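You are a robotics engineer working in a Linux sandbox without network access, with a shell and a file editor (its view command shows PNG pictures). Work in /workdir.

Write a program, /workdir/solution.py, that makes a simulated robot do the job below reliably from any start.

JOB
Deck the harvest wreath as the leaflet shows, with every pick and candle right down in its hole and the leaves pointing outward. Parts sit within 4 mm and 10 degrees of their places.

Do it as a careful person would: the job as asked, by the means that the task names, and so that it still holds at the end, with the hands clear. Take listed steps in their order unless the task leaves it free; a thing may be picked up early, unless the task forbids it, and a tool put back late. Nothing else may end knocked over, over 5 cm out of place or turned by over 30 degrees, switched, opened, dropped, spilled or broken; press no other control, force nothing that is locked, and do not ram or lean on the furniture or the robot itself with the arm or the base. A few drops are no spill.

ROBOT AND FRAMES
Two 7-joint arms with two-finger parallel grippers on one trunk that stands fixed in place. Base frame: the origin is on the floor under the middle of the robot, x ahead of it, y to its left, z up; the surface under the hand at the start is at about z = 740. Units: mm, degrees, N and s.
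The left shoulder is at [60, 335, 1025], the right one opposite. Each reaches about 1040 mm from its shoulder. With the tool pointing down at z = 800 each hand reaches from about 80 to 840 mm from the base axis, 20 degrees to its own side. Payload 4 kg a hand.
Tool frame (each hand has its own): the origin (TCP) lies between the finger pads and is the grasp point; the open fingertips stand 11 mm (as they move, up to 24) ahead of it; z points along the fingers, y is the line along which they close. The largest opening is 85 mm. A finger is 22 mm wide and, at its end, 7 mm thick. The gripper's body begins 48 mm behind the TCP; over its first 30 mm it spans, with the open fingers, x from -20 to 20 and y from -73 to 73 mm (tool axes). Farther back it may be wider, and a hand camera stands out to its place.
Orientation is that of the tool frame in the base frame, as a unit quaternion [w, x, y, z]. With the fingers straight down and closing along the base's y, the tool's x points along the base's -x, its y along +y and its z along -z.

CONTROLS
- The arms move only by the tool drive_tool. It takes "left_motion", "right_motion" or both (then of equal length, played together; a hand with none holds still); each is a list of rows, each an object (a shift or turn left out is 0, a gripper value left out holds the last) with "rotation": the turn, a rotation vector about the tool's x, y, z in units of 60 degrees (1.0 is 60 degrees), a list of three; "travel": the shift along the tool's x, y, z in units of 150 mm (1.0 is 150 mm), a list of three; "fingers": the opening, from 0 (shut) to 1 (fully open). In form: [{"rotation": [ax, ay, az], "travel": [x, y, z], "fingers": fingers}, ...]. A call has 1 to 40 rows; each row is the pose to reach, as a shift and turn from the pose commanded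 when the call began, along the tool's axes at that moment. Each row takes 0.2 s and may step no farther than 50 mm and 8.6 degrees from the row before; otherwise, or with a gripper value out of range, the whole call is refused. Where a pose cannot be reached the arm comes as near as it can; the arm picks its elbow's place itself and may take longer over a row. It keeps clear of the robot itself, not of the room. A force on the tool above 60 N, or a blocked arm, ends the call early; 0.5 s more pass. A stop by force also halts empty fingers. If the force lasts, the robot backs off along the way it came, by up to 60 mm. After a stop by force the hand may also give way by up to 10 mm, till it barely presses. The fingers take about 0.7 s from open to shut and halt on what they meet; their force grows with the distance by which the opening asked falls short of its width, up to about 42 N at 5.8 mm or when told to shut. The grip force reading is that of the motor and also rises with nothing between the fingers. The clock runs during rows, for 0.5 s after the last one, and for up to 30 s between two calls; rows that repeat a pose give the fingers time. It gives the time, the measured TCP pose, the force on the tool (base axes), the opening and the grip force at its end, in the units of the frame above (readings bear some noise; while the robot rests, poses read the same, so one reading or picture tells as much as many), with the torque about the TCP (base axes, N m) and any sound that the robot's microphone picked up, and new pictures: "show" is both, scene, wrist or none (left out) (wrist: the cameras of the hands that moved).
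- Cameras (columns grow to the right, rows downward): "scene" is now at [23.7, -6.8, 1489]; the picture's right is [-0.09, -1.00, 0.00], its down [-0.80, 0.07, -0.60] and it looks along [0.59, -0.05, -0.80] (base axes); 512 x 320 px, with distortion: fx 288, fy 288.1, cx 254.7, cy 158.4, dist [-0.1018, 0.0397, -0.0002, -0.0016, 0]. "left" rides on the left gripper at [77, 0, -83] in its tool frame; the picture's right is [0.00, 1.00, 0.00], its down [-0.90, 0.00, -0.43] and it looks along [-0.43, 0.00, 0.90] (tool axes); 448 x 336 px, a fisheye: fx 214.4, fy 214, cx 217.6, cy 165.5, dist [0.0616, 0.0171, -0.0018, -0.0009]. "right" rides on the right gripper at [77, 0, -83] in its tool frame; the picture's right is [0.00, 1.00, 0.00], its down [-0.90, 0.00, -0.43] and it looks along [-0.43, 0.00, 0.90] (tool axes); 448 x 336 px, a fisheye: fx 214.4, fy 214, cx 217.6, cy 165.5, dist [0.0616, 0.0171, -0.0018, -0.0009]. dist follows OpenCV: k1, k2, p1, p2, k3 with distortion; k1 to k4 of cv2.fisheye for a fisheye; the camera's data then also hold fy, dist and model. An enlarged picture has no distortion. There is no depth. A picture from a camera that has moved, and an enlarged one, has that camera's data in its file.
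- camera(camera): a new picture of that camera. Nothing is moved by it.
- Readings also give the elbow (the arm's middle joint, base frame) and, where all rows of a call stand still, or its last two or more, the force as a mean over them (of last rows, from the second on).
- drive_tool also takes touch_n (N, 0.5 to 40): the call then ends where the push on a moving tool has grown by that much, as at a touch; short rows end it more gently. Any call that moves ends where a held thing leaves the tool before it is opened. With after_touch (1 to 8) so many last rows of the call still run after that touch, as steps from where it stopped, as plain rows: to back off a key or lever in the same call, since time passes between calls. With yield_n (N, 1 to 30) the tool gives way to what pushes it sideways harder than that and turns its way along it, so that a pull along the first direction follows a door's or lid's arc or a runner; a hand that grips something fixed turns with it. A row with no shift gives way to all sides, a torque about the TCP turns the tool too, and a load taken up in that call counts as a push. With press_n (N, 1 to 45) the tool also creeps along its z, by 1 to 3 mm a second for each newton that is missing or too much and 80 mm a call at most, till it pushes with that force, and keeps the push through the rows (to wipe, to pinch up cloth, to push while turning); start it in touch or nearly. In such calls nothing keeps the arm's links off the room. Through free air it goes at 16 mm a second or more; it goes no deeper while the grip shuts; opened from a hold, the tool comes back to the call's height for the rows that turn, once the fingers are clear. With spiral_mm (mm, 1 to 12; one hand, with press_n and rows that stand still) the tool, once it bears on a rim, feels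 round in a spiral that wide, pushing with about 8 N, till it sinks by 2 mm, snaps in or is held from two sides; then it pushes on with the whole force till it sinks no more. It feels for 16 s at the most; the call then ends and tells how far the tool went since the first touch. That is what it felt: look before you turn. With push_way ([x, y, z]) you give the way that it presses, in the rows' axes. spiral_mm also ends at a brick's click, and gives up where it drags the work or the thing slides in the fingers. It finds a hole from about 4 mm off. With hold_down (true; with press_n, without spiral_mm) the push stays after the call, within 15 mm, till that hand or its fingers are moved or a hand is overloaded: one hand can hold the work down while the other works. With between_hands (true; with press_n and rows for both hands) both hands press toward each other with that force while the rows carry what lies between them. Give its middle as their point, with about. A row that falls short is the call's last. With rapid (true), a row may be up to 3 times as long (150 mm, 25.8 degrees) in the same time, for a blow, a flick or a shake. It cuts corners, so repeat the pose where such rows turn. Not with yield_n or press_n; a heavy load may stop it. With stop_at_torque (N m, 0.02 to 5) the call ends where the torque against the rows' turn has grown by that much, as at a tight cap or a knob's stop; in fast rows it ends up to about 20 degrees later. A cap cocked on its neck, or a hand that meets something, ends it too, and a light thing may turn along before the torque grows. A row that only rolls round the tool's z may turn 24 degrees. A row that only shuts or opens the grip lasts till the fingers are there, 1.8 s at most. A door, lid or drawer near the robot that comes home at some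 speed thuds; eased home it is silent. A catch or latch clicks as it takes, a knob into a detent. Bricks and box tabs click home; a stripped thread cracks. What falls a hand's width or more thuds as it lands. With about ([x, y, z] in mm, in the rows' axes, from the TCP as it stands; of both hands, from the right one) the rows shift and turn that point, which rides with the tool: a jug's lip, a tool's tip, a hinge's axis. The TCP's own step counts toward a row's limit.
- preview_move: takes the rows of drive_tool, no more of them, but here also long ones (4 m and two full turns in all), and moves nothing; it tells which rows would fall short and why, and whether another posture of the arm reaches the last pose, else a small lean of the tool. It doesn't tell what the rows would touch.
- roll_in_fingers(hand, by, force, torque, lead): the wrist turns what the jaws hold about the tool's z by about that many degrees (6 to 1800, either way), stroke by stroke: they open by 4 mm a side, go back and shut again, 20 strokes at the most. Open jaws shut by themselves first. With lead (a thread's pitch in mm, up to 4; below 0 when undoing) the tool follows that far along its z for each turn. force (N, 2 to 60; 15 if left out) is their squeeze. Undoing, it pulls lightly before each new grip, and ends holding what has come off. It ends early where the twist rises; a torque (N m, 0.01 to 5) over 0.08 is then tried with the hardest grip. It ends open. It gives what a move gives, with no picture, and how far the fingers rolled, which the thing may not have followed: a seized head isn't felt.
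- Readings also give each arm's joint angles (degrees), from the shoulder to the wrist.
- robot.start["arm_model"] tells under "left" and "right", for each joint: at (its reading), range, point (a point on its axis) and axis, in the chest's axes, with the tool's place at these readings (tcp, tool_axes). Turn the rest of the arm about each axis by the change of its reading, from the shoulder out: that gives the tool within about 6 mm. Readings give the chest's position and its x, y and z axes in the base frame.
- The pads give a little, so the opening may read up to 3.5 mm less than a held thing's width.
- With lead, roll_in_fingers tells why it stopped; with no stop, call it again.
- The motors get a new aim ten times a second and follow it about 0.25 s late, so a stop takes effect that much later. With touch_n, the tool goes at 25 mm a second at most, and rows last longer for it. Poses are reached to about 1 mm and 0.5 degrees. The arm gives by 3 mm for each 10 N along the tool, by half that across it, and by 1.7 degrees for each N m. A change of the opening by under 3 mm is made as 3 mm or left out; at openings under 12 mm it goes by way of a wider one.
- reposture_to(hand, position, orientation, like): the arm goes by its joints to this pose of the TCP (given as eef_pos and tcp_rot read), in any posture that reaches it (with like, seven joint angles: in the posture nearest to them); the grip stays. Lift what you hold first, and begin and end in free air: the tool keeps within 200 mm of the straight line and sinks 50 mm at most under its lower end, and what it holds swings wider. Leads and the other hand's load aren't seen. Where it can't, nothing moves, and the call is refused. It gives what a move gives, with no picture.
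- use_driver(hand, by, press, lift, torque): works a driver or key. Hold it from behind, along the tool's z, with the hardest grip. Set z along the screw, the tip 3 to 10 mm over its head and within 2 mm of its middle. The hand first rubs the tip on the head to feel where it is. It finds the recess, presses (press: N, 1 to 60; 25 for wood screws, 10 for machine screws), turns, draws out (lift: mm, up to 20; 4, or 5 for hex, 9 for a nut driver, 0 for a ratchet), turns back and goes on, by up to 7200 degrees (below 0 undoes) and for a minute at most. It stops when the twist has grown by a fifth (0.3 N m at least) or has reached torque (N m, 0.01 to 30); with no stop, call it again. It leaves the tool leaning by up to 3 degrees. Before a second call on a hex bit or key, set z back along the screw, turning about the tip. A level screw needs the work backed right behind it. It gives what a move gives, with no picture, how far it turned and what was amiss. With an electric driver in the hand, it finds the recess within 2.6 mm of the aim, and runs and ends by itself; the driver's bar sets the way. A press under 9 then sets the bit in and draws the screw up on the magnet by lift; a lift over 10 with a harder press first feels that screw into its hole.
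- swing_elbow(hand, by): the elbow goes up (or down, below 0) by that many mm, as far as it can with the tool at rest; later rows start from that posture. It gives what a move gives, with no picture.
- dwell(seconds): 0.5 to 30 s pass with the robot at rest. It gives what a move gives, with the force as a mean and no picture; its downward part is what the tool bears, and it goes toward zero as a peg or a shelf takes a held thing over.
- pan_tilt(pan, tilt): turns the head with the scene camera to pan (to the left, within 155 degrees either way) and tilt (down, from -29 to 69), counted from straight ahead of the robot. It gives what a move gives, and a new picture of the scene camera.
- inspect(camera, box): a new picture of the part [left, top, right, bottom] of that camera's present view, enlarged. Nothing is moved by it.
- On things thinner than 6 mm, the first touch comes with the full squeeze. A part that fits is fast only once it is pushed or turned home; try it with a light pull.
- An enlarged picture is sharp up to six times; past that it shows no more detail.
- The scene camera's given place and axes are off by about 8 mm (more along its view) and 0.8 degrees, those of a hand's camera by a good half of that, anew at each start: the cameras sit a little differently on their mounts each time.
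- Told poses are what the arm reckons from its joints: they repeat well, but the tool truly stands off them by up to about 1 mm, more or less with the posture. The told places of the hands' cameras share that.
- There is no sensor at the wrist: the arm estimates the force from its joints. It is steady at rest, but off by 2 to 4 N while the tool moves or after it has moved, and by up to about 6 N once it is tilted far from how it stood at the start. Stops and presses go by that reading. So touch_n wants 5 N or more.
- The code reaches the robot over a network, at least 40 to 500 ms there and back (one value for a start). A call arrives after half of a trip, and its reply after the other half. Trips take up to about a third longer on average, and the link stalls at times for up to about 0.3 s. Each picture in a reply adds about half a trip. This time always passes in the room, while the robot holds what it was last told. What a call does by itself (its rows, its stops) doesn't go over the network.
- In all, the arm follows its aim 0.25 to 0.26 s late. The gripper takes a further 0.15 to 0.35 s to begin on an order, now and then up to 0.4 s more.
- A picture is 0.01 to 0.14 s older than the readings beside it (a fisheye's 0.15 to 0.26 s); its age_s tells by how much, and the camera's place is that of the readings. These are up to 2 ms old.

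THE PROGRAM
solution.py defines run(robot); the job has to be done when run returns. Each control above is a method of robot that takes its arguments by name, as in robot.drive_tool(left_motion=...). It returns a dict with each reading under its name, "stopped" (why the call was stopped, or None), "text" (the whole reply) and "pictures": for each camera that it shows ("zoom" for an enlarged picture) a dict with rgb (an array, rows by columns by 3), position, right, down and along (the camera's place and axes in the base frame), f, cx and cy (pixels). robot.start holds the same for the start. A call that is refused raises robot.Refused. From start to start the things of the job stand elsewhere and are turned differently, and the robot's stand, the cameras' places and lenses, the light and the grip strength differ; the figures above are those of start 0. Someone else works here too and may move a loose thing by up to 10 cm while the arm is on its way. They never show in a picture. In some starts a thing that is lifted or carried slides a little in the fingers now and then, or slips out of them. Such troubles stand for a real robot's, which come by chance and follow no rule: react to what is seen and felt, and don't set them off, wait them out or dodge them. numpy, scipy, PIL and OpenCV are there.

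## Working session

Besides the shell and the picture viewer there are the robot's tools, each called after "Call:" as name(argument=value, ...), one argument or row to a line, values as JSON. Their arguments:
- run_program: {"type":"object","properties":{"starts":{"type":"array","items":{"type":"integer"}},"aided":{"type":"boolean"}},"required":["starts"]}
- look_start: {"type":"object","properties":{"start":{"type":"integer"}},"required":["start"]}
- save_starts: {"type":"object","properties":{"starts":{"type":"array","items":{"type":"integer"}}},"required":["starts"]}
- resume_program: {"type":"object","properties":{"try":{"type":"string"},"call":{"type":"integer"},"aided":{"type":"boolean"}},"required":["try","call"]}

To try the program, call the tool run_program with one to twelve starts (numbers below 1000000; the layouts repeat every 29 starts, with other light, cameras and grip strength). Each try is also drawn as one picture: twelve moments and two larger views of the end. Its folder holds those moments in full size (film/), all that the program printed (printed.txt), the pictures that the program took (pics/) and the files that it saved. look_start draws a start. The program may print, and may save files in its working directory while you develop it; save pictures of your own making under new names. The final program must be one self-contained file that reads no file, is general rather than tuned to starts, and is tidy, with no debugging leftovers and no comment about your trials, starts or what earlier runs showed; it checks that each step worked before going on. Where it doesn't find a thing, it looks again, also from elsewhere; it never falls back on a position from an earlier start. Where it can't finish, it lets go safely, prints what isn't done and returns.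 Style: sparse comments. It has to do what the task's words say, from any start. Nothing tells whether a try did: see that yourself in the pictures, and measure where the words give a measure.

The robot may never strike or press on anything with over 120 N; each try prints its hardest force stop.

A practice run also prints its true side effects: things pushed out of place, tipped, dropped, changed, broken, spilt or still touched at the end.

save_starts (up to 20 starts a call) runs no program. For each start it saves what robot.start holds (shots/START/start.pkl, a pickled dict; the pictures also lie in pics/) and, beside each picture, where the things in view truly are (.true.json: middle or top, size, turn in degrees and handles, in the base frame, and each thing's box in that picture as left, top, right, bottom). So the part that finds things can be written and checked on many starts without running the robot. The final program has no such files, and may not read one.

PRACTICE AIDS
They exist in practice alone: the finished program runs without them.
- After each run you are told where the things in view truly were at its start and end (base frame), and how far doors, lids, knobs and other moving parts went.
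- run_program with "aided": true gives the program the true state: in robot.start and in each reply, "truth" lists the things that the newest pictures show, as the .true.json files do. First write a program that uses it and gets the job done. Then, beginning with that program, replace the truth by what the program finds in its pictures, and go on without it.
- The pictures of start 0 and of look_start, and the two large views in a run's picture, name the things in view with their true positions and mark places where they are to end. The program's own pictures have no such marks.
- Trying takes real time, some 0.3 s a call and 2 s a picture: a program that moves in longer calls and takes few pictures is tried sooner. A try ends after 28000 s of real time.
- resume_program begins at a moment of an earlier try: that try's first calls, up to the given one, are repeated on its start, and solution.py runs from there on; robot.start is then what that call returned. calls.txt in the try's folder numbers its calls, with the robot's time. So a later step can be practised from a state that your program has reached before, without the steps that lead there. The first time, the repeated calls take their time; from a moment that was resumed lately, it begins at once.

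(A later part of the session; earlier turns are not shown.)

```bash
cd /workdir; cat src/s3_parts.py src/s4_arm.py
```

```text
# ---------------------------------------------------------------- parts in pictures

# Each material from its shadow to its highlight, and how far it strays in redness and blueness.
SHADES = {
    'orange': ([(105, 52, 13), (200, 105, 31), (235, 156, 76), (255, 195, 115)], (0.07, 0.12)),
    'white': ([(110, 96, 72), (199, 183, 154), (230, 227, 212), (255, 255, 250)], (0.03, 0.045)),
    'stem': ([(45, 38, 18), (108, 95, 55), (160, 148, 98)], (0.1, 0.16)),
    'cone': ([(25, 14, 6), (59, 40, 26), (115, 83, 58), (170, 126, 92)], (0.055, 0.065)),
    'red': ([(110, 38, 25), (199, 71, 47), (226, 98, 62), (250, 135, 105)], (0.12, 0.11)),
    'yellow': ([(120, 88, 22), (226, 174, 58), (250, 212, 85), (255, 248, 135)], (0.06, 0.13)),
    'sleeve': ([(45, 31, 21), (89, 64, 47), (141, 102, 79), (175, 130, 100)], (0.035, 0.035)),
    'wax': ([(95, 70, 33), (163, 128, 67), (213, 176, 100), (250, 228, 145), (255, 254, 205)], (0.04, 0.06)),
    'pin': ([(80, 63, 42), (201, 170, 124), (250, 220, 165), (255, 245, 200)], (0.035, 0.04)),
    'rack': ([(80, 58, 32), (125, 93, 56), (229, 191, 131), (255, 228, 166), (255, 248, 190)], (0.035, 0.05)),
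    'table': ([(30, 35, 28), TABLE, (190, 210, 190)], (0.03, 0.03)),
    'moss': ([(30, 32, 17), MOSS, (175, 180, 105)], (0.03, 0.05)),
}
TONE_FIRST, TONE_STEP, TONE_BINS = np.array([-0.4, -1.9, 2.2]), np.array([0.025, 0.035, 0.1]), (76, 64, 38)
SURE = 2.5


def tone_bins(rgb):
    index = np.round((tones(rgb) - TONE_FIRST) / TONE_STEP).astype(int)
    return np.ravel_multi_index(np.moveaxis(index, -1, 0), TONE_BINS, mode='clip')


def density(bins, spread):
    counts = np.bincount(bins.ravel(), minlength=np.prod(TONE_BINS)).reshape(TONE_BINS).astype(np.float32)
    return gaussian_filter(counts / max(bins.size, 1), spread / TONE_STEP, mode='constant').ravel()


@lru_cache(maxsize=None)
def material(colour):
    shades, spread = SHADES[colour]
    run = np.concatenate([np.geomspace(a, b, 40) for a, b in zip(shades, shades[1:])])
    return density(tone_bins(run), np.array([*spread, 0.12]))


def odds_maps(view, colours, context):
    """For each material, the log odds that a pixel shows it rather than what the context shows."""
    bins = tone_bins(view.rgb)
    usual = density(bins[(view.open > 0) & context], np.array([0.025, 0.035, 0.1])) + 1e-5
    maps = {}
    for colour in colours:
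        others = 0.02 * sum(material(other) for other in SHADES if other != colour)
        odds = np.clip(np.log((material(colour) + 5e-7) / (usual + others)), -SURE, SURE)
        maps[colour] = odds[bins] * view.open
    return maps


class Sight:
    """A close-up of one part, ready for comparing it with the part's shape."""

    def __init__(self, view, shape, middle, grain, slack=0.3):
        self.view, self.shape, self.grain, self.slack = view.close_up(middle, shape.radius + 22, grain), shape, grain, slack
        apart = norm(lattice(*[np.arange(len(self.view.rgb))] * 2) - self.view.centre, axis=-1) * grain
        maps = odds_maps(self.view, [p.colour for p in shape.pieces], apart > shape.radius + 3)
        self.odds = [maps[p.colour] for p in shape.pieces]
        self.stack = np.array([np.zeros_like(self.odds[0])] + self.odds)

    def outlines(self, pose, sunk):
        """The pieces' outlines from the farthest to the nearest; what is sunk in a hole is left out."""
        eye = (self.view.eye - pose[:3, 3]) @ pose[:3, :3]
        for i, piece in sorted(enumerate(self.shape.pieces), key=lambda item: item[1].nearness(eye)):
            if piece.vertices[-1, 2] > sunk + 4:
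                X = carry(pose, np.maximum(piece.vertices, (-99, -99, sunk)))
                uv = self.view.project(X)
                order = cv2.convexHull(uv.astype(np.float32), returnPoints=False)[:, 0] if piece.convex else slice(None)
                yield i, X[order], uv[order]

    def paint(self, outlines):
        labels = np.zeros(self.view.open.shape, np.uint8)
        for i, _, uv in outlines:
            cv2.fillPoly(labels, [(uv * 8).astype(np.int32)], i + 1, shift=3)
        return labels.ravel()

    def evidence(self, pose, sunk):
        """The odds summed over the part's picture, per square mm."""
        labels = self.paint(self.outlines(pose, sunk))
        inside = np.flatnonzero(labels)
        return self.stack.reshape(len(self.stack), -1)[labels[inside], inside].sum() * self.grain ** 2

    def edges(self, pose, sunk, reach):
        """Points of the outline with their normals, and how far (mm) and how surely the true edge lies from them."""
        outlines = list(self.outlines(pose, sunk))
        labels, found = self.paint(outlines).reshape(self.view.open.shape), []
        layer = np.zeros(5, np.float32)
        layer[[i + 1 for i, _, _ in outlines]] = np.arange(len(outlines)) + 1
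        layers, s = layer[labels], np.linspace(-reach, reach, 25)
        for rank, (i, X, uv) in enumerate(outlines, 1):
            X, step = np.r_[X, X[:1]], np.roll(uv, -1, 0) - uv
            run = np.r_[0, np.cumsum(norm(step, axis=1))] * self.grain
            at = np.arange(0.6, run[-1], 1.5)
            side = np.searchsorted(run, at) - 1
            P = X[side] + (X[side + 1] - X[side]) * ((at - run[side]) / np.diff(run)[side])[:, None]
            normals = unit(step[side, ::-1] * (1, -1)) * np.sign(cv2.contourArea(uv.astype(np.float32), True))
            lines = self.view.project(P)[:, None] + normals[:, None] * np.r_[s, -0.9, 1.2][:, None] / self.grain
            within, beyond = lookup(layers, lines[:, -2:]).T
            keep = (within == rank) & (beyond <= rank - 1) & (lookup(self.view.open, lines[:, -2:]).min(1) > 0)
            lines = lines[keep, :-2]
            if not len(lines):
                continue
            odds, seen = lookup(self.odds[i], lines), lookup(self.view.open, lines)
            slope = norm(np.gradient(lookup(self.view.rgb, lines), axis=1), axis=2) * seen
            score = (np.cumsum(odds, 1) - odds / 2) * 0.3 + 3 * slope / (slope.max(1, keepdims=True) + 6 * reach / 4)
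            weights = np.exp(score - score.max(1, keepdims=True))
            weights /= weights.sum(1, keepdims=True)
            offset = weights @ s
            doubt = np.sqrt(np.maximum(weights @ s ** 2 - offset ** 2, 0)) + 9 * np.maximum(np.abs(offset) - 0.8 * reach, 0)
            found.append((P[keep], normals[keep], offset, np.hypot(doubt, self.shape.pieces[i].rough), np.full(len(offset), i)))
        return [np.concatenate(column) for column in zip(*found)] if found else None


def refine(sights, pose, sunk=0.0, reaches=(7, 5, 4, 3, 2.5, 2, 2), trust=None):
    """The pose at which the part's outlines lie on the edges in all sights, and the share that does in each.

    With trust (three mm, three degrees) the first pose counts as a measurement that is so good.
    """
    shape = sights[0].shape
    shares, drift = np.zeros(len(sights)), np.zeros(6 + 2 * len(sights))
    spread = np.r_[(5, 5, 5, 8.6, 8.6, 8.6) if trust is None else trust] * np.repeat((1, np.pi / 180), 3)
    prior = np.diag(1 / np.r_[spread, np.repeat([sight.slack for sight in sights], 2)] ** 2)
    for reach in reaches:
        middle, rows, misses, sigmas = carry(pose, shape.middle if trust is None else shape.anchor), [], [], []
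        for k, sight in enumerate(sights):
            edges = sight.edges(pose, sunk, reach)
            if edges is not None:
                X, normals, offset, sigma, _ = edges
                view = sight.view
                x = carry(inv(view.pose), X)
                push = np.c_[normals, -(normals * x[:, :2]).sum(1) / x[:, 2]] @ view.pose[:3, :3].T * (view.f * sight.grain / x[:, 2:])
                row = np.zeros((len(X), 6 + 2 * len(sights)))
                row[:, :6], row[:, 6 + 2 * k:8 + 2 * k] = np.c_[push, np.cross(X - middle, push)], normals
                rows.append(row), misses.append(offset), sigmas.append(sigma)
                shares[k] = np.mean((np.abs(offset) < 0.7 + sigma) & (sigma < 1.3))
        if not rows:
            break
        J, miss, sigma = map(np.concatenate, (rows, misses, sigmas))
        step = np.zeros(J.shape[1])
        for k in range(4):
            weights = 0.1 / sigma ** 2 / (1 + ((miss - J @ step) / (sigma + reach / (2 + 3 * k))) ** 2) ** 2
            step = np.linalg.solve(J.T @ (J * weights[:, None]) + prior, J.T @ (weights * miss) - prior @ drift)
        if trust is not None:
            drift[:6] += step[:6]
        pose = frame(turn(np.degrees(step[3:6])), middle + step[:3]) @ shift(-middle) @ pose
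    return pose, shares


@lru_cache(maxsize=None)
def orientations(is_round):
    if is_round:
        return pointing(directions(260))
    return (pointing(directions(110))[:, None] @ spin(2, np.arange(0, 360, 20.0))).reshape(-1, 4, 4)


def spot_parts(views, kinds, world):
    """For each kind, the places where several views show its colour, the likeliest first."""
    X = carry(world.board, lattice(np.arange(-480, 300, 5), np.arange(-640, 640, 5), np.arange(-6, 76, 5))).astype(np.float32)
    seen, votes = np.zeros(X.shape[:3], np.float32), np.zeros((len(kinds),) + X.shape[:3], np.float32)
    for view in views:
        shown = view.shows(X)
        if not shown.any():
            continue
        uv, scale = view.project(X[shown]), view.f / np.median(view.depth(X[shown]))
        maps = odds_maps(view, [SHAPES[kind].pieces[0].colour for kind in kinds], True)
        seen += shown
        for kind, odds, vote in zip(kinds, maps.values(), votes):
            vote[shown] += np.log(lookup(cv2.GaussianBlur((odds > 0.3).astype(np.float32), (0, 0), SHAPES[kind].blob * scale), uv) + 0.03)
    for kind, vote in zip(kinds, votes):
        score = np.exp(vote / np.maximum(seen, 1)) * (seen > 1)
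        peaks = (score > 0.25) & (score == maximum_filter(score, 5))
        spots = X[peaks][np.argsort(-score[peaks])].astype(float)
        bulk = -SHAPES[kind].distance(SHAPES[kind].middle[None])[0]
        yield kind, spots[(world.fixed_distance(spots) > bulk - 7) & (world.leaflet_distance(spots) > 6)]


def best_views(views, middle, radius):
    """Up to four views that show this ball whole, sharply and from different sides."""
    shown = {view: view.shows(middle + radius * directions(30)).mean() for view in views}
    left, chosen = [view for view in views if shown[view] > 0.55], []
    while left and len(chosen) < 4:
        def worth(view):
            apart = min([angle(view.eye - middle, other.eye - middle) for other in chosen] + [35])
            return shown[view] ** 4 * (apart + 8) * np.sqrt(view.f / view.depth(middle))
        chosen.append(max(left, key=worth))
        left.remove(chosen[-1])
    return [view for i, view in enumerate(chosen) if i < 2 or shown[view] > 0.8]


def centred(sights, middle):
    """The point that lies in the middle of the part's colour in all sights."""
    for _ in range(4):
        A, b = 0.01 * np.eye(3), 0.01 * middle
        for sight in sights:
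            uv = np.argwhere(sight.odds[0] > 0.3)[:, ::-1]
            weights = np.exp(-(norm(uv - sight.view.project(middle), axis=1) * sight.grain / 24) ** 4)
            if weights.sum() > 20:
                ray = sight.view.rays(weights @ uv / weights.sum())
                across = np.eye(3) - np.outer(ray, ray)
                A, b = A + across, b + across @ sight.view.eye
        middle = np.linalg.solve(A, b)
    return middle


def fit_part(views, kind, middle, world, guesses=()):
    """The part of this kind that best explains the views near that place, or None."""
    shape = SHAPES[kind]
    views = best_views(views, middle, 0.8 * shape.radius)
    if len(views) < 2:
        return None
    coarse = [Sight(view, shape, middle, 1.3) for view in views]
    if not shape.round:
        middle = centred(coarse, middle)
    poses = shift(middle) @ orientations(shape.round) @ shift(-shape.middle)
    poses = poses[world.fixed_distance(carry(poses, shape.surface[::9]).reshape(-1, 3)).reshape(len(poses), -1).min(1) > -11]
    scores = np.array([sum(sight.evidence(pose, 0) for sight in coarse) for pose in poses])
    starts = list(guesses) + world.seats_near(shape, middle)
    for _ in range(4 if shape.round else 7):
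        if len(poses) and scores.max() > 0:
            starts.append(poses[scores.argmax()])
            other = shape.turned_by(poses, starts[-1]) > 35
            poses, scores = poses[other], scores[other]
    fine = [Sight(view, shape, middle, 0.5) for view in views]
    fits = [judged(fine, kind, refine(fine, pose, world.sunk(pose))[0], world) for pose in starts]
    return max(fits, key=lambda part: part.evidence, default=None)


def judged(sights, kind, pose, world):
    """The part at this pose, with how well the pictures and the things around it bear that out."""
    sunk, surface = world.sunk(pose), SHAPES[kind].surface
    pose, shares = refine(sights, pose, sunk, (2,))
    gap = world.fixed_distance(carry(pose, surface[surface[:, 2] > (sunk + 3 if sunk else -1)])).min()
    astray = max(-gap - 2.5, 0) + (0 if sunk else max(gap - 4, 0))
    evidence = np.mean([sight.evidence(pose, sunk) for sight in sights]) / SURE + 400 * shares.mean() - 25 * astray
    return Part(kind, pose, shares.mean(), evidence)

# ---------------------------------------------------------------- arms

class Trouble(Exception):
    """A step did not work out; the caller looks again and goes on."""


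class Chain:
    """An arm's kinematics."""
    REST = np.array([-10.0, 25, -45, 85, 15, 80, 0])

    def __init__(self, start, side):
        model = start['arm_model'][side]
        chest = frame(np.array(start['chest axes']).T, start['chest position'])
        self.zero, self.limits = np.array(model['at']), np.array(model['range'])
        self.points = carry(chest, np.array(model['point']))
        self.axes = unit(model['axis']) @ chest[:3, :3].T
        self.tool = chest @ frame(np.array(model['tool_axes']).T, model['tcp'])
        self.cross = np.array([np.cross(np.eye(3), axis) for axis in self.axes])

    def forward(self, Q):
        R, t = np.eye(3), np.zeros((len(Q), 3))
        joints, axes = np.empty((2, len(Q), 7, 3))
        for i, a in enumerate(np.radians(Q - self.zero).T[..., None, None]):
            joints[:, i], axes[:, i] = R @ self.points[i] + t, R @ self.axes[i]
            R = R @ (np.eye(3) + np.sin(a) * self.cross[i] + (1 - np.cos(a)) * self.cross[i] @ self.cross[i])
            t = joints[:, i] - R @ self.points[i]
        return frame(R, t) @ self.tool, joints, axes

    def solve(self, tools):
        """Elbow-up joint angles for tool poses, and how many degrees they keep from limits and singularities."""
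        Q = np.tile(self.REST, (len(tools), 1))
        lo, hi = self.limits.T
        for i in range(45):
            T, joints, axes = self.forward(Q)
            lean = unit(np.cross(T[:, :3, 2], tools[:, :3, 2])) * np.radians(angle(T[:, :3, 2], tools[:, :3, 2]))[:, None]
            error = np.c_[(tools[:, :3, 3] - T[:, :3, 3]) / 300, lean]
            J = np.concatenate([np.cross(axes, T[:, None, :3, 3] - joints) / 300, axes], 2).swapaxes(1, 2)
            pushed = np.maximum(Q - hi + 25, 0) + np.minimum(Q - lo - 25, 0)
            ease = np.radians(((self.REST - Q) * (0.2, 0.2, 0.2, 0, 0.06, 0, 0) - pushed * (0.4, 0.4, 0.4, 0, 0.4, 0.6, 0)) * (i < 37))
            wanted = error - (J @ ease[..., None])[..., 0]
            step = ease + (J.swapaxes(1, 2) @ np.linalg.solve(J @ J.swapaxes(1, 2) + 2e-3 * np.eye(6), wanted[..., None]))[..., 0]
            step *= np.minimum(1, 0.3 / np.maximum(np.abs(step).max(1, keepdims=True), 1e-9))
            Q[:, :6] = np.clip(Q + np.degrees(step), lo, hi)[:, :6]
        T, _, axes = self.forward(Q)
        roll = np.arctan2((np.cross(T[:, :3, 0], tools[:, :3, 0]) * axes[:, 6]).sum(1), (T[:, :3, 0] * tools[:, :3, 0]).sum(1))
        Q[:, 6] = wrap(Q[:, 6] + np.degrees(roll))
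        room = np.minimum(Q - lo, hi - Q) - (0, 0, 0, 3, 0, 0, 8)
        room = np.minimum(room.min(1), Q[:, 5] - 8)
        return Q, np.where(norm(error, axis=1) < 0.005, room, -99)

    def stretch(self, position, direction):
        """The wrist's distance from the shoulder for such tool poses, as a share of the arm's length."""
        shoulder, elbow, wrist = self.points[[1, 3, 5]]
        back = norm(self.tool[:3, 3] - wrist)
        return norm(position - back * direction - shoulder, axis=-1) / (norm(elbow - shoulder) + norm(wrist - elbow))

    def balls(self, Q):
        """Points along the upper arm and forearm, whose radius is about 55 mm."""
        joints = self.forward(Q)[1]
        s = np.linspace(0, 1, 7)[:, None]
        return np.concatenate([joints[:, a, None] * (1 - s) + joints[:, b, None] * s for a, b in ((2, 3), (3, 5))], 1)


class Arm:
    def __init__(self, robot, readings, side):
        self.robot, self.readings, self.side = robot, readings, side
        self.sign = 1 if side == 'left' else -1
        self.chain = Chain(robot.start, side)
        self.lens = robot.start['pictures'][side]
        self.offset, self.error, self.bias = np.eye(4), np.eye(4), np.eye(4)
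        self.told_mount = inv(self.tool) @ camera_pose(self.lens)
        self.told_pairs, self.dead_ends = [], []
        self.home = frame(turn((0, 180, 0)), (330, self.sign * 480, 1080)) @ spin(2, 90.0)
        self.world = self.other = None
        self.held = None
        self.settled = True

    @property
    def told(self):
        w, x, y, z = self.readings[self.side + '_tcp_rot']
        return frame(Rotation.from_quat((x, y, z, w)).as_matrix(), self.readings[self.side + '_eef_pos'])

    @property
    def tool(self):
        return self.offset @ self.bias @ self.told

    @property
    def mount(self):
        return self.told_mount @ self.error

    @property
    def joints(self):
        return np.array(self.readings[self.side + '_joint angles'])

    @property
    def opening(self):
        return float(np.clip(self.readings[self.side + '_opening'], 0, 85))

    def find_bias(self):
        """Splits the told gap from tool to camera into the mount and a constant shift of the tool's reading."""
        A = np.concatenate([np.c_[tool[:3, :3], np.eye(3)] for tool, _ in self.told_pairs] + [0.2 * np.eye(6)[3:]])
        b = np.concatenate([eye - tool[:3, 3] for tool, eye in self.told_pairs] + [np.zeros(3)])
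        x = np.linalg.lstsq(A, b, rcond=None)[0]
        self.told_mount[:3, 3], self.bias = x[:3], shift(x[3:])

    def call(self, control, **arguments):
        try:
            reply = control(**arguments)
        except self.robot.Refused as refusal:
            raise Trouble(f'{self.side} arm refused: {refusal}')
        self.readings.update(reply)
        self.settled = False
        if self.held and not self.grips(self.held.shape):
            raise Trouble(f'the {self.held.shape.name} slipped out')
        return reply

    def grips(self, shape):
        return abs(self.opening - shape.width) < 5

    def drive(self, tools, opening=None, **options):
        """Drives through these poses, a row each. True if it ran to its end."""
        moves = inv(self.tool) @ tools
        turns = Rotation.from_matrix(moves[:, :3, :3]).as_rotvec(degrees=True)
        rows = [{'travel': (p / 150).tolist(), 'rotation': (r / 60).tolist()} for p, r in zip(moves[:, :3, 3], turns)]
        if opening is not None:
            rows[0]['fingers'] = float(np.clip(opening / 85, 0, 1))
        return not self.call(self.robot.drive_tool, **{self.side + '_motion': rows}, **options)['stopped']

    def slide(self, goal, step=15.0, hold=1, **options):
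        move = inv(self.tool) @ goal
        rotation = Rotation.from_matrix(move[:3, :3]).as_rotvec(degrees=True)
        n = int(np.clip(np.ceil(max(norm(move[:3, 3]) / step, norm(rotation) / 6)), 1, 40 - hold))
        s = np.minimum(np.arange(1, n + hold + 1) / n, 1)[:, None]
        return self.drive(self.tool @ frame(turn(rotation * s), move[:3, 3] * s), **options)

    def sweep(self, goal, posture):
        """Drives along the straight joint move to a posture, easing in and out."""
        path = np.linspace(self.joints, posture, 150)
        tools = self.chain.forward(path)[0]
        tools[:, :3, 3] += np.linspace(self.tool[:3, 3] - tools[0, :3, 3], goal[:3, 3] - tools[-1, :3, 3], 150)
        steps = np.maximum(norm(np.diff(tools[:, :3, 3], axis=0), axis=1) / 36, rotation_between(tools[1:], tools[:-1]) / 6.5)
        rows = np.r_[0, np.cumsum(np.maximum(steps, np.abs(path[1] - path[0]).max() / 8))]
        cuts = np.linspace(0, rows[-1], int(rows[-1] / 24) + 2)
        for a, b in zip(cuts, cuts[1:]):
            n = int(b - a) + 3
            speeds = np.minimum(np.minimum(np.arange(1, n + 1), np.arange(n, 0, -1)), 3)
            at = np.searchsorted(rows, a + (b - a) * np.cumsum(speeds) / speeds.sum() - 1e-6)
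            if not self.drive(tools[np.minimum(at, 149)]):
                raise Trouble(f'the {self.side} arm was stopped on its way')

    def fingers(self, opening):
        self.drive(np.array([self.tool] * 5), opening)

    def withdraw(self, distance):
        return self.slide(self.tool @ shift(-distance * UP), step=10.0)

    def spheres(self, Q):
        """The whole arm as coarse spheres: centres for each posture, and radii."""
        hand = np.array([(0, 28, 0, 36), (0, -28, 0, 36), (0, 42, -55, 44), (0, -42, -55, 44), (0, 0, -110, 58), (72, 0, -95, 34),
                         (45, 0, -160, 58), (0, 0, -210, 55), (0, 0, -260, 55)], float)
        balls = self.chain.balls(Q)
        return np.concatenate([carry(self.chain.forward(Q)[0], hand[:, :3]), balls], 1), np.r_[hand[:, 3], [58] * balls.shape[1]]

    def gap_to_other(self, Q, other_Q=None):
        mine, r = self.spheres(Q)
        theirs, s = self.other.spheres(self.other.joints[None] if other_Q is None else other_Q)
        return (norm(mine[:, :, None] - theirs[:, None], axis=-1) - r[:, None] - s).min((1, 2))

    def clearance(self, Q, tools=None, opening=None):
        """How far the arm and what it holds keep from the things on the table, for each posture."""
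        tools = self.chain.forward(Q)[0] if tools is None else tools
        opening = self.opening if opening is None else opening
        room = np.minimum(self.world.hand_clearance(tools, opening, opening), self.world.distance(self.chain.balls(Q)).min(1) - 58)
        if self.held:
            room = np.minimum(room, self.world.distance(carry(tools @ self.held.pose, self.held.shape.surface)).min(1))
        return room

    def raised(self, tool, height):
        """The pose lifted, and drawn toward the shoulder as far as the arm's length asks for."""
        inward = unit((self.chain.points[1] - tool[:3, 3]) * (1, 1, 0))
        poses = shift(height * UP + np.outer(np.arange(0, 150, 5), inward)) @ tool
        return poses[np.argmax(self.chain.stretch(poses[:, :3, 3], poses[:, :3, 2]) < 0.975)]

    def route(self, goal, gap):
        """Poses and postures that lead to the goal with straight joint moves between them, or None."""
        lifts = (0, 45, 100, 180)
        poses = np.array([self.raised(T, h) if h else T for T in (self.tool, goal) for h in lifts] + [self.home])
        Q, room = self.chain.solve(poses)
        Q[0], room[0] = self.joints, 1
        if room[4] < 0:
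            return None
        ends = self.clearance(Q[[0, 4]])
        gap = min(gap, self.gap_to_other(Q[:1])[0] - 3)

        @lru_cache(maxsize=None)
        def free(a, b):
            path = np.linspace(Q[a], Q[b], int(np.abs((Q[b] - Q[a]) * (1, 1, 1, 1, 0.5, 0.5, 0.2)).max() / 1.5) + 3)
            needed = np.minimum(12, np.minimum(ends[0] if a == 0 else 99, ends[1] if b == 4 else 99) - 2.5)
            X = self.chain.forward(path)[0][:, :3, 3]
            stray = norm(X[:, None] - np.linspace(X[0], X[-1], 20), axis=-1).min(1).max()
            return (stray < 170 and X[:, 2].min() > min(X[0, 2], X[-1, 2]) - 40 and self.gap_to_other(path).min() > gap
                    and self.clearance(path).min() > needed)

        options = sorted(itertools.product(range(4), range(4, 8)), key=lambda o: lifts[o[0]] + lifts[o[1] - 4])
        for middle in ((), (8,)):
            for a, b in options:
                stops = list(dict.fromkeys((0, a, *middle, b, 4)))
                if (room[stops] >= 0).all() and all(free(*leg) for leg in zip(stops, stops[1:])):
                    return [(poses[i], Q[i]) for i in stops[1:]]
        return None

    def travel(self, goal, gap=40.0):
        """A move through free air; the other arm makes way where it has to."""
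        if norm(goal[:3, 3] - self.tool[:3, 3]) < 2 and rotation_between(goal, self.tool) < 1:
            return
        stops = self.route(goal, gap)
        if stops is None and gap > 10 and not self.other.held:
            self.other.travel(self.other.home, gap=10)
            stops = self.route(goal, gap)
        self.dead_ends.append(goal)
        if stops is None:
            raise Trouble(f'no clear way for the {self.side} arm')
        for pose, posture in stops:
            self.sweep(pose, posture)
            elbows = self.chain.forward(np.array([self.joints, posture]))[1][:, 3]
            dbg('  leg', self.side, norm(self.tool[:3, 3] - pose[:3, 3]), rotation_between(self.tool, pose), norm(elbows[0] - elbows[1]), (self.joints - posture).round(), quiet=True)
            if norm(self.tool[:3, 3] - pose[:3, 3]) > 8 or rotation_between(self.tool, pose) > 4 or norm(elbows[0] - elbows[1]) > 130:
                dbg('  reposture', self.side, self.joints.round(), posture.round())
                told = inv(self.offset @ self.bias) @ pose
                x, y, z, w = Rotation.from_matrix(told[:3, :3]).as_quat().tolist()
                reply = self.call(self.robot.reposture_to, hand=self.side, position=told[:3, 3].tolist(),
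                                  orientation=[w, x, y, z], like=posture.tolist())
                if reply['stopped']:
                    raise Trouble(f'the {self.side} arm was stopped on its way')
        self.dead_ends.pop()

    def shoot(self, target, radius):
        """An enlarged picture of a ball around the target, once both arms are at rest."""
        if not (self.settled and self.other.settled):
            self.call(self.robot.dwell, seconds=0.5)
            self.settled = self.other.settled = True
        lens = self.lens
        x = carry(inv(self.tool @ self.mount), target)
        off = np.radians(angle(x, UP))
        middle = unit(x[:2]) * lens['f'] * off * (1 + lens['dist'][0] * off ** 2) + (lens['cx'], lens['cy'])
        half = max(lens['f'] * np.arctan(radius / norm(x)), 37)
        size = np.array(lens['rgb'].shape[1::-1])
        middle = np.clip(middle, 20, size - 20)
        box = np.r_[np.maximum(middle - half, 0), np.minimum(middle + half, size)]
        picture = self.robot.inspect(camera=self.side, box=np.round(box).astype(int).tolist())['pictures']['zoom']
        self.told_pairs.append((self.told, np.array(picture['position'])))
        view = View.of(picture, self.offset @ camera_pose(picture) @ self.error)
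        for arm in (self, self.other):
            view.hide_hand(arm.tool, arm.opening)
        return view

    def looks(self, target, radius, distance, count, twist=0.0):
        """Pictures of the target from well separated directions; twist also varies the camera's roll."""
        sights = np.concatenate([[-UP]] + [circle(n) * np.sin(a) - UP * np.cos(a) for n, a in ((8, 0.3), (12, 0.56))])
        cameras = (frame(p=target - sights * distance) @ pointing(sights))[:, None] @ spin(2, np.arange(0, 360, 30.0))
        tools = cameras.reshape(-1, 4, 4) @ spin(0, -13.0) @ inv(self.mount)
        sights = np.repeat(sights, 12, 0)
        Q, room = self.chain.solve(tools)
        usable, taken = room > 4, []
        while len(taken) < count and usable.any():
            cost = (np.abs(Q - self.joints) * (1, 1, 1, 1, 1, 1, 0.6)).max(1) / 12 + np.maximum(15 - room, 0) / 4
            if taken:
                cost -= np.min([np.minimum(angle(sights, sights[i]), 45) + twist * np.minimum(np.abs(Q[:, 6] - Q[i, 6]), 90)
                                for i in taken], 0)
            else:
                cost -= angle(sights, -UP) / 4
            i = np.argmin(np.where(usable, cost, np.inf))
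            usable[i] = False
            if self.clearance(Q[i:i + 1])[0] < 20:
                continue
            try:
                self.travel(tools[i])
            except Trouble:
                usable &= rotation_between(tools, tools[i]) > 35
                continue
            taken.append(i)
            yield self.shoot(target, radius)
```

```bash
cd /workdir; cat src/s5_plan.py src/s6_setup.py
```

```text
# ---------------------------------------------------------------- planning

TIGHTEST, APPROACH = -3.5, 70.0


@lru_cache(maxsize=None)
def grasps(kind):
    """Tool poses in the part's frame, and what each costs for a poor hold."""
    shape = SHAPES[kind]
    (lo, hi), reach = shape.span, tip_reach(shape.width)
    heights = np.linspace(lo, hi, 7)[1::2] if hi - lo > 20 else [(lo + hi) / 2]
    if shape.round:
        twists, asides, depths, flips = [0], (-4, 0, 4), (6, 10, 14), [0]
    else:
        twists, asides, depths, flips = (-12, 0, 12), (-8, -7, -5.5, -3, 0, 3, 5.5, 7, 8), (1, 3, 5, 7), (0, 180)
    twist, height, lean, aside, depth, flip = lattice(twists, heights, range(0, 360, 10), asides, depths, flips).reshape(-1, 6).T
    G = spin(2, twist) @ shift(np.outer(height, UP)) @ spin(1, lean) @ shift(np.c_[aside, 0 * aside, depth - reach]) @ spin(2, flip)
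    x, _, z = np.moveaxis(carry(inv(G), np.outer(np.arange(lo, hi + 1), UP)), -1, 0)
    within = np.minimum(11 - np.abs(x), np.minimum(reach - z, z - reach + 30))
    hold = np.minimum(np.clip(within / 10, 0, 1).sum(1) / min(hi - lo + 1, 20), 1)
    G, hold = G[hold > 0.12], hold[hold > 0.12]
    axis = np.outer(np.linspace(0, shape.surface[:, 2].max(), 12), UP)
    room = hand_distance(carry(inv(G), axis), shape.width, shape.width).min(1) - shape.width / 2 + 3
    if not shape.round:
        room = np.minimum(room, hand_distance(carry(inv(G), shape.pieces[0].surface), shape.width, shape.width + 14).min(1))
    cost = 3 * np.log(hold.max() / hold) + np.maximum(1.5 - room, 0) ** 2
    return G[room > -0.5], cost[room > -0.5]


def spins(shape, step=15.0):
    return spin(2, np.arange(0, 360, step) if shape.round else [0.0])


def room_at(world, tools, part, play):
    """The hand's room around this part. Fixed things may come nearer than other parts, but must not be touched."""
    points, radii = hand_points(round(part.shape.width), round(part.shape.width + 2 * play))
    X = carry(tools.astype(np.float32), points)
    fixed, loose = ((d.reshape(X.shape[:-1]) - radii).min(-1)
                    for d in (world.fixed_distance(X.reshape(-1, 3)), world.parts_distance(X.reshape(-1, 3), part)))
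    return np.minimum(2 * fixed - 1.5, loose + 1)


def clearance_at(world, tools, part):
    """The room with open fingers at these poses, and with shut ones on the way up from there."""
    room = room_at(world, tools, part, 2)
    for height in (9, 20):
        free = room > TIGHTEST
        if free.any():
            room[free] = np.minimum(room[free], room_at(world, shift(height * UP) @ tools[free], part, 0))
    return room


def opening_at(world, tool, part):
    """The opening that leaves the most room on both faces of the fingers."""
    plays = np.array([7, 5.5, 4, 3, 2])
    rooms = np.array([room_at(world, tool, part, play) for play in plays])
    return part.shape.width + 2 * plays[np.argmax(np.minimum(plays, rooms) + 0.05 * plays)]


class Options:
    """The cost of each grasp at each pose of the part, worked out only as far as needed."""

    def __init__(self, arm, part, grasps, poses, cost=0.0):
        self.arm, self.part, self.grasps, self.poses = arm, part, grasps, poses
        direction, position = np.moveaxis(poses[:, :3] @ grasps[:, None, :, 2:], -1, 0)
        tilt, stretch = angle(direction, -UP), arm.chain.stretch(position, direction)
        cost = cost + (tilt / 32) ** 2 + (np.maximum(stretch - 0.93, 0) / 0.04) ** 2 + np.maximum(-arm.sign * position[..., 1], 0) / 150
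        self.cost = np.where((tilt < 72) & (stretch < 0.99), cost, np.inf)
        self.known = np.isinf(self.cost)

    @property
    def sure(self):
        return np.where(self.known, self.cost, np.inf)

    def work_out(self, rows, count=4):
        pending = np.where(self.cost[rows] < self.sure[rows].min(1, keepdims=True), self.cost[rows], np.inf)
        columns = np.argsort(pending, 1)[:, :count]
        wanted = np.isfinite(np.take_along_axis(pending, columns, 1))
        rows, columns = np.broadcast_to(rows[:, None], columns.shape)[wanted], columns[wanted]
        if not len(rows):
            return
        tools, world, chain = self.poses[columns] @ self.grasps[rows], self.arm.world, self.arm.chain
        Q, slack = chain.solve(np.r_[tools, tools @ shift(-APPROACH * UP), shift(40 * UP) @ tools])
        slack = slack.reshape(3, -1).min(0)
        room = np.where(slack > 2, world.distance(chain.balls(Q[:len(tools)])).min(1) - 68, -9)
        if (room > 0).any():
            room[room > 0] = np.minimum(room[room > 0], clearance_at(world, tools[room > 0], self.part))
        extra = (np.maximum(6 - room, 0) / 2.6) ** 2 + 2 * np.maximum(-room, 0) + (np.maximum(15 - slack, 0) / 8) ** 2
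        extra += 0.3 * (Q[:len(tools), 6] / 120) ** 2
        for pose in self.arm.dead_ends:
            extra += 6 * ((norm(tools[:, :3, 3] - pose[:3, 3], axis=1) < 120) & (rotation_between(tools, pose) < 35))
        self.cost[rows, columns] += np.where(room > TIGHTEST, extra, np.inf)
        self.known[rows, columns] = True


def cheapest(base, tables, limit):
    """The grasp that is cheapest over all tables together: its cost, itself and the part's pose in each table."""
    for patience in np.arange(60) * 0.12:
        bound = base + sum(table.cost.min(1) for table in tables)
        sure = base + sum(table.sure.min(1) for table in tables)
        if bound.min() + patience >= min(sure.min(), limit):
            break
        rows = np.argsort(bound)[:10]
        for table in tables:
            table.work_out(rows[bound[rows] < limit])
    best = sure.argmin()
    return sure[best], tables[0].grasps[best], [table.poses[table.sure[best].argmin()] for table in tables]


def seats(world, part):
    """The poses at which the part may end in the ring."""
    loose = [other for other in world.parts if other.hole is None and other is not part]
    poses = [world.seat(hole) for hole in world.empty_holes([part.kind])]
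    poses = [shift(UP) @ pose @ spins(part.shape) for pose in poses
             if all(other.shape.distance(carry(inv(other.pose) @ pose, part.shape.surface)).min() > -2 for other in loose)]
    return np.concatenate(poses + [np.zeros((0, 4, 4))]), 0.0


def rests(world, part):
    """Poses at which the part may be laid on a free spot in front of the board, and their costs."""
    shape = part.shape
    spots = carry(world.board, lattice([-BOARD_SIZE[0] - 75], np.arange(-180, 181, 30), [-BOARD_THICK]).reshape(-1, 3))
    free = np.minimum(world.parts_distance(spots + 15 * UP, part), world.fixed_distance(spots + 45 * UP) * 2)
    spot = spots[np.argmax(np.minimum(free, 85) - 0.03 * np.abs(spots[:, 1] - world.ring[1, 3]))]
    yaw, tilt = lattice(range(0, 360, 30), shape.rests).reshape(-1, 2).T
    poses = spin(2, yaw) @ spin(1, tilt) @ shift(-np.mean(shape.span) * UP)
    poses = shift(spot + np.outer(1.5 - carry(poses, shape.surface)[..., 2].min(1), UP)) @ poses
    turns = spins(shape, 30.0)
    return (poses[:, None] @ turns).reshape(-1, 4, 4), np.repeat((tilt - shape.rests[0]) / 20, len(turns))


def plan_pick(arms, part, targets, limit):
    """The arm and the grasp that take the part so that it can reach one of the targets, or None."""
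    G, base = grasps(part.kind)
    best = None
    for arm in sorted(arms, key=lambda arm: -arm.sign * part.middle[1]) if len(targets[0]) else ():
        poses = part.pose @ spins(part.shape)
        usable = np.isfinite(Options(arm, part, G, poses).cost).any(1)
        if usable.any():
            tables = [Options(arm, part, G[usable], poses), Options(arm, part, G[usable], *targets)]
            cost, grasp, (pose, _) = cheapest(base[usable], tables, limit)
            if cost < limit:
                best, limit = (arm, inv(part.pose) @ pose @ grasp), cost - 1.5
    return best


def plan_place(arm, targets, limit):
    """The best of the targets for what the arm holds, or None."""
    if not len(targets[0]):
        return None
    cost, _, (pose,) = cheapest(np.zeros(1), [Options(arm, arm.held, inv(arm.held.pose)[None], *targets)], limit)
    return pose if cost < limit else None

# ---------------------------------------------------------------- finding things

class Bench:
    """Finds the ring, the board and the parts, and keeps the world up to date."""

    def __init__(self, robot):
        self.robot = robot
        readings = dict(robot.start)
        self.arms = left, right = [Arm(robot, readings, side) for side in ('left', 'right')]
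        left.other, right.other = right, left
        self.head = robot.start['pictures']['scene']
        self.use(World(level(620, 0, RING_TOP, 0)))

    def use(self, world):
        self.world = world
        for arm in self.arms:
            arm.world = world

    def nearest_arm(self, point):
        return self.arms[int(point[1] < 0)]

    def missing(self, kinds=SHAPES):
        known = [part.kind for part in self.world.parts]
        return [kind for kind in kinds if known.count(kind) < PATTERN.count(kind)]

    def overview(self, target, radius):
        """An enlarged picture from the head."""
        head = self.head
        x = carry(inv(camera_pose(head)), target)
        size = np.array(head['rgb'].shape[1::-1])
        middle = np.clip(x[:2] / x[2] * head['f'] + (head['cx'], head['cy']), 30, size - 30)
        half = head['f'] * radius / x[2] * np.array([1, 0.625])
        box = np.r_[np.maximum(middle - half, 0), np.minimum(middle + half, size)]
        picture = self.robot.inspect(camera='scene', box=np.round(box).astype(int).tolist())['pictures']['zoom']
        return View.of(picture, camera_pose(picture))

    def first_look(self):
        ahead = self.world.ring[:3, 3]
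        for pan in (None, 0, 25, -25):
            if pan is not None:
                for arm in self.arms:
                    arm.travel(arm.home)
                self.head = self.robot.pan_tilt(pan=pan, tilt=50)['pictures']['scene']
            middle = spot_ring(self.overview(ahead, 600), ahead, 350)
            if middle is not None:
                return self.use(World(shift(middle)))
        raise Trouble('the ring was not found')

    def calibrate(self, arm):
        arm.offset = arm.error = np.eye(4)
        sightings = []
        for view in arm.looks(self.world.ring[:3, 3], 145, 300, 9, twist=0.3):
            holes, centres = find_ring(view, self.world.ring, range(16), 110)
            if len(holes) < 11:
                continue
            self.world.ring = adjust_ring(self.world.ring, holes, centres)
            sightings.append((view, holes, view.project(centres)))
            if len(sightings) >= 4:
                ring, error, miss = calibrate(sightings[-4:], self.world.ring)
                if miss < 3:
                    arm.error = error
                    arm.find_bias()
                    return ring
        return None

    def set_up(self):
        for arm in self.arms:
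            arm.fingers(85)
        for _ in range(3):
            self.first_look()
            left, right = rings = [self.calibrate(arm) for arm in self.arms]
            if left is not None and right is not None and norm(left[:3, 3] - right[:3, 3]) < 6:
                break
        else:
            raise Trouble("the ring's holes were not found")
        self.use(World(level(*np.mean(rings, 0)[:3, 3], heading(left) + wrap(heading(right) - heading(left), 90) / 2)))
        for arm, ring in zip(self.arms, rings):
            arm.offset = shift(self.world.ring[:3, 3] - ring[:3, 3])
        self.survey()

    def survey(self):
        world, views = self.world, []
        for distance in (310, 400):
            for arm in self.arms[::-1]:
                for x, y, radius in ((-125, 255, 150), (75, 225, 125)):
                    views += arm.looks(carry(world.board, (x, y * arm.sign, 10)), radius * distance / 310, distance, 3)
            board = find_board(views, world.board)
            if board is not None:
                break
        else:
            raise Trouble('the board was not found')
        world.board, world.leaflet = board, board @ inv(world.board) @ world.leaflet
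        leaflet = find_leaflet(views, world.leaflet)
        if leaflet is not None:
            world.leaflet, world.leaflet_width = leaflet, LEAFLET_SIZE[0] + 5
        self.take_in(views, self.missing())
        self.search(SHAPES, carry(world.board, (-BOARD_SIZE[0] - 60, 0, 0)))

    def add(self, part):
        """Takes a part into the world if the pictures leave no doubt and its place is not another's."""
        if part is None or part.quality < 0.55 or part.evidence < 600:
            return False
        if any(norm(other.middle - part.middle) < 14 for other in self.world.parts):
            return False
        upright = swung(part.pose, part.middle, UP)
        stands_free = self.world.fixed_distance(carry(upright, part.shape.pieces[0].surface)).min() > 2.5
        if part.tilt < 11 and (stands_free or self.world.sunk(upright)):
            part.pose = upright
        self.world.parts.append(part)
        return True

    def take_in(self, views, kinds):
        doubtful = []
        for kind, spots in spot_parts(views, kinds, self.world) if kinds else ():
            for spot in spots[:12]:
                if self.missing([kind]) and self.world.parts_distance(spot[None])[0] > 3:
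                    part = fit_part(views, kind, spot, self.world)
                    if part and not self.add(part) and part.quality > 0.3 and part.evidence > 300:
                        doubtful.append(part)
        for part in sorted(doubtful, key=lambda part: -part.evidence)[:4]:
            if self.missing([part.kind]) and self.world.parts_distance(part.middle[None])[0] > 3:
                self.add(self.examine(part))

    def examine(self, part):
        """The part as it shows in new close views of its place, or None."""
        views = list(self.nearest_arm(part.middle).looks(part.middle, part.shape.radius + 45, 220, 3))
        return fit_part(views, part.kind, part.middle, self.world, [part.pose])

    def search(self, kinds, around):
        """Looks over the table, nearest places first, till no part of these kinds is missing."""
        around = np.r_[around[:2], self.world.table + 20]
        tiles = carry(self.world.board, lattice((-320, -120, 80), np.arange(-440, 441, 220), [10]).reshape(-1, 3))
        for middle in [around, *tiles[np.argsort(norm(tiles - around, axis=1))]]:
            if self.missing(kinds):
                self.take_in(list(self.nearest_arm(middle).looks(middle, 160, 320, 3)), self.missing(kinds))

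    def find_again(self, part):
        if part in self.world.parts:
            self.world.parts.remove(part)
        if not self.add(self.examine(part)):
            self.search([part.kind], part.middle)

    def in_plain_sight(self, view, points):
        rays = np.linspace(points + 2 * UP, view.eye, 60).reshape(-1, 3)
        held = [arm.held.shape.distance(carry(inv(arm.tool @ arm.held.pose), rays)).min() for arm in self.arms if arm.held]
        return view.shows(points).all() and min(held + [self.world.parts_distance(rays).min()]) > 0

    def follow_ring(self, view):
        """Corrects the ring's pose by the empty holes in the view. False if they are not where they were."""
        world = self.world
        shown = [hole for hole in world.empty_holes() if self.in_plain_sight(view, world.mouths()[hole] + RIMS[hole] * circle(8))]
        holes, centres = find_rims(view, world.ring, world.empty_holes(), 5)
        dbg('  rims', shown, holes, quiet=True)
        if len(holes) < max(len(shown) / 2, 1):
            return False
        world.move_ring(adjust_ring(world.ring, holes, centres))
        return True

    def find_ring_again(self, arm):
        world = self.world
        for view in arm.looks(world.ring[:3, 3], 230, 340, 4):
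            holes, centres = find_ring(view, world.ring, world.empty_holes(), 130)
            if len(holes) >= max(len(world.empty_holes()) / 2, 1):
                middle = spot_ring(view, world.ring[:3, 3], 130)
                return world.move_ring(adjust_ring(shift(middle - world.ring[:3, 3]) @ world.ring, holes, centres))
        raise Trouble('the ring was not found again')
```

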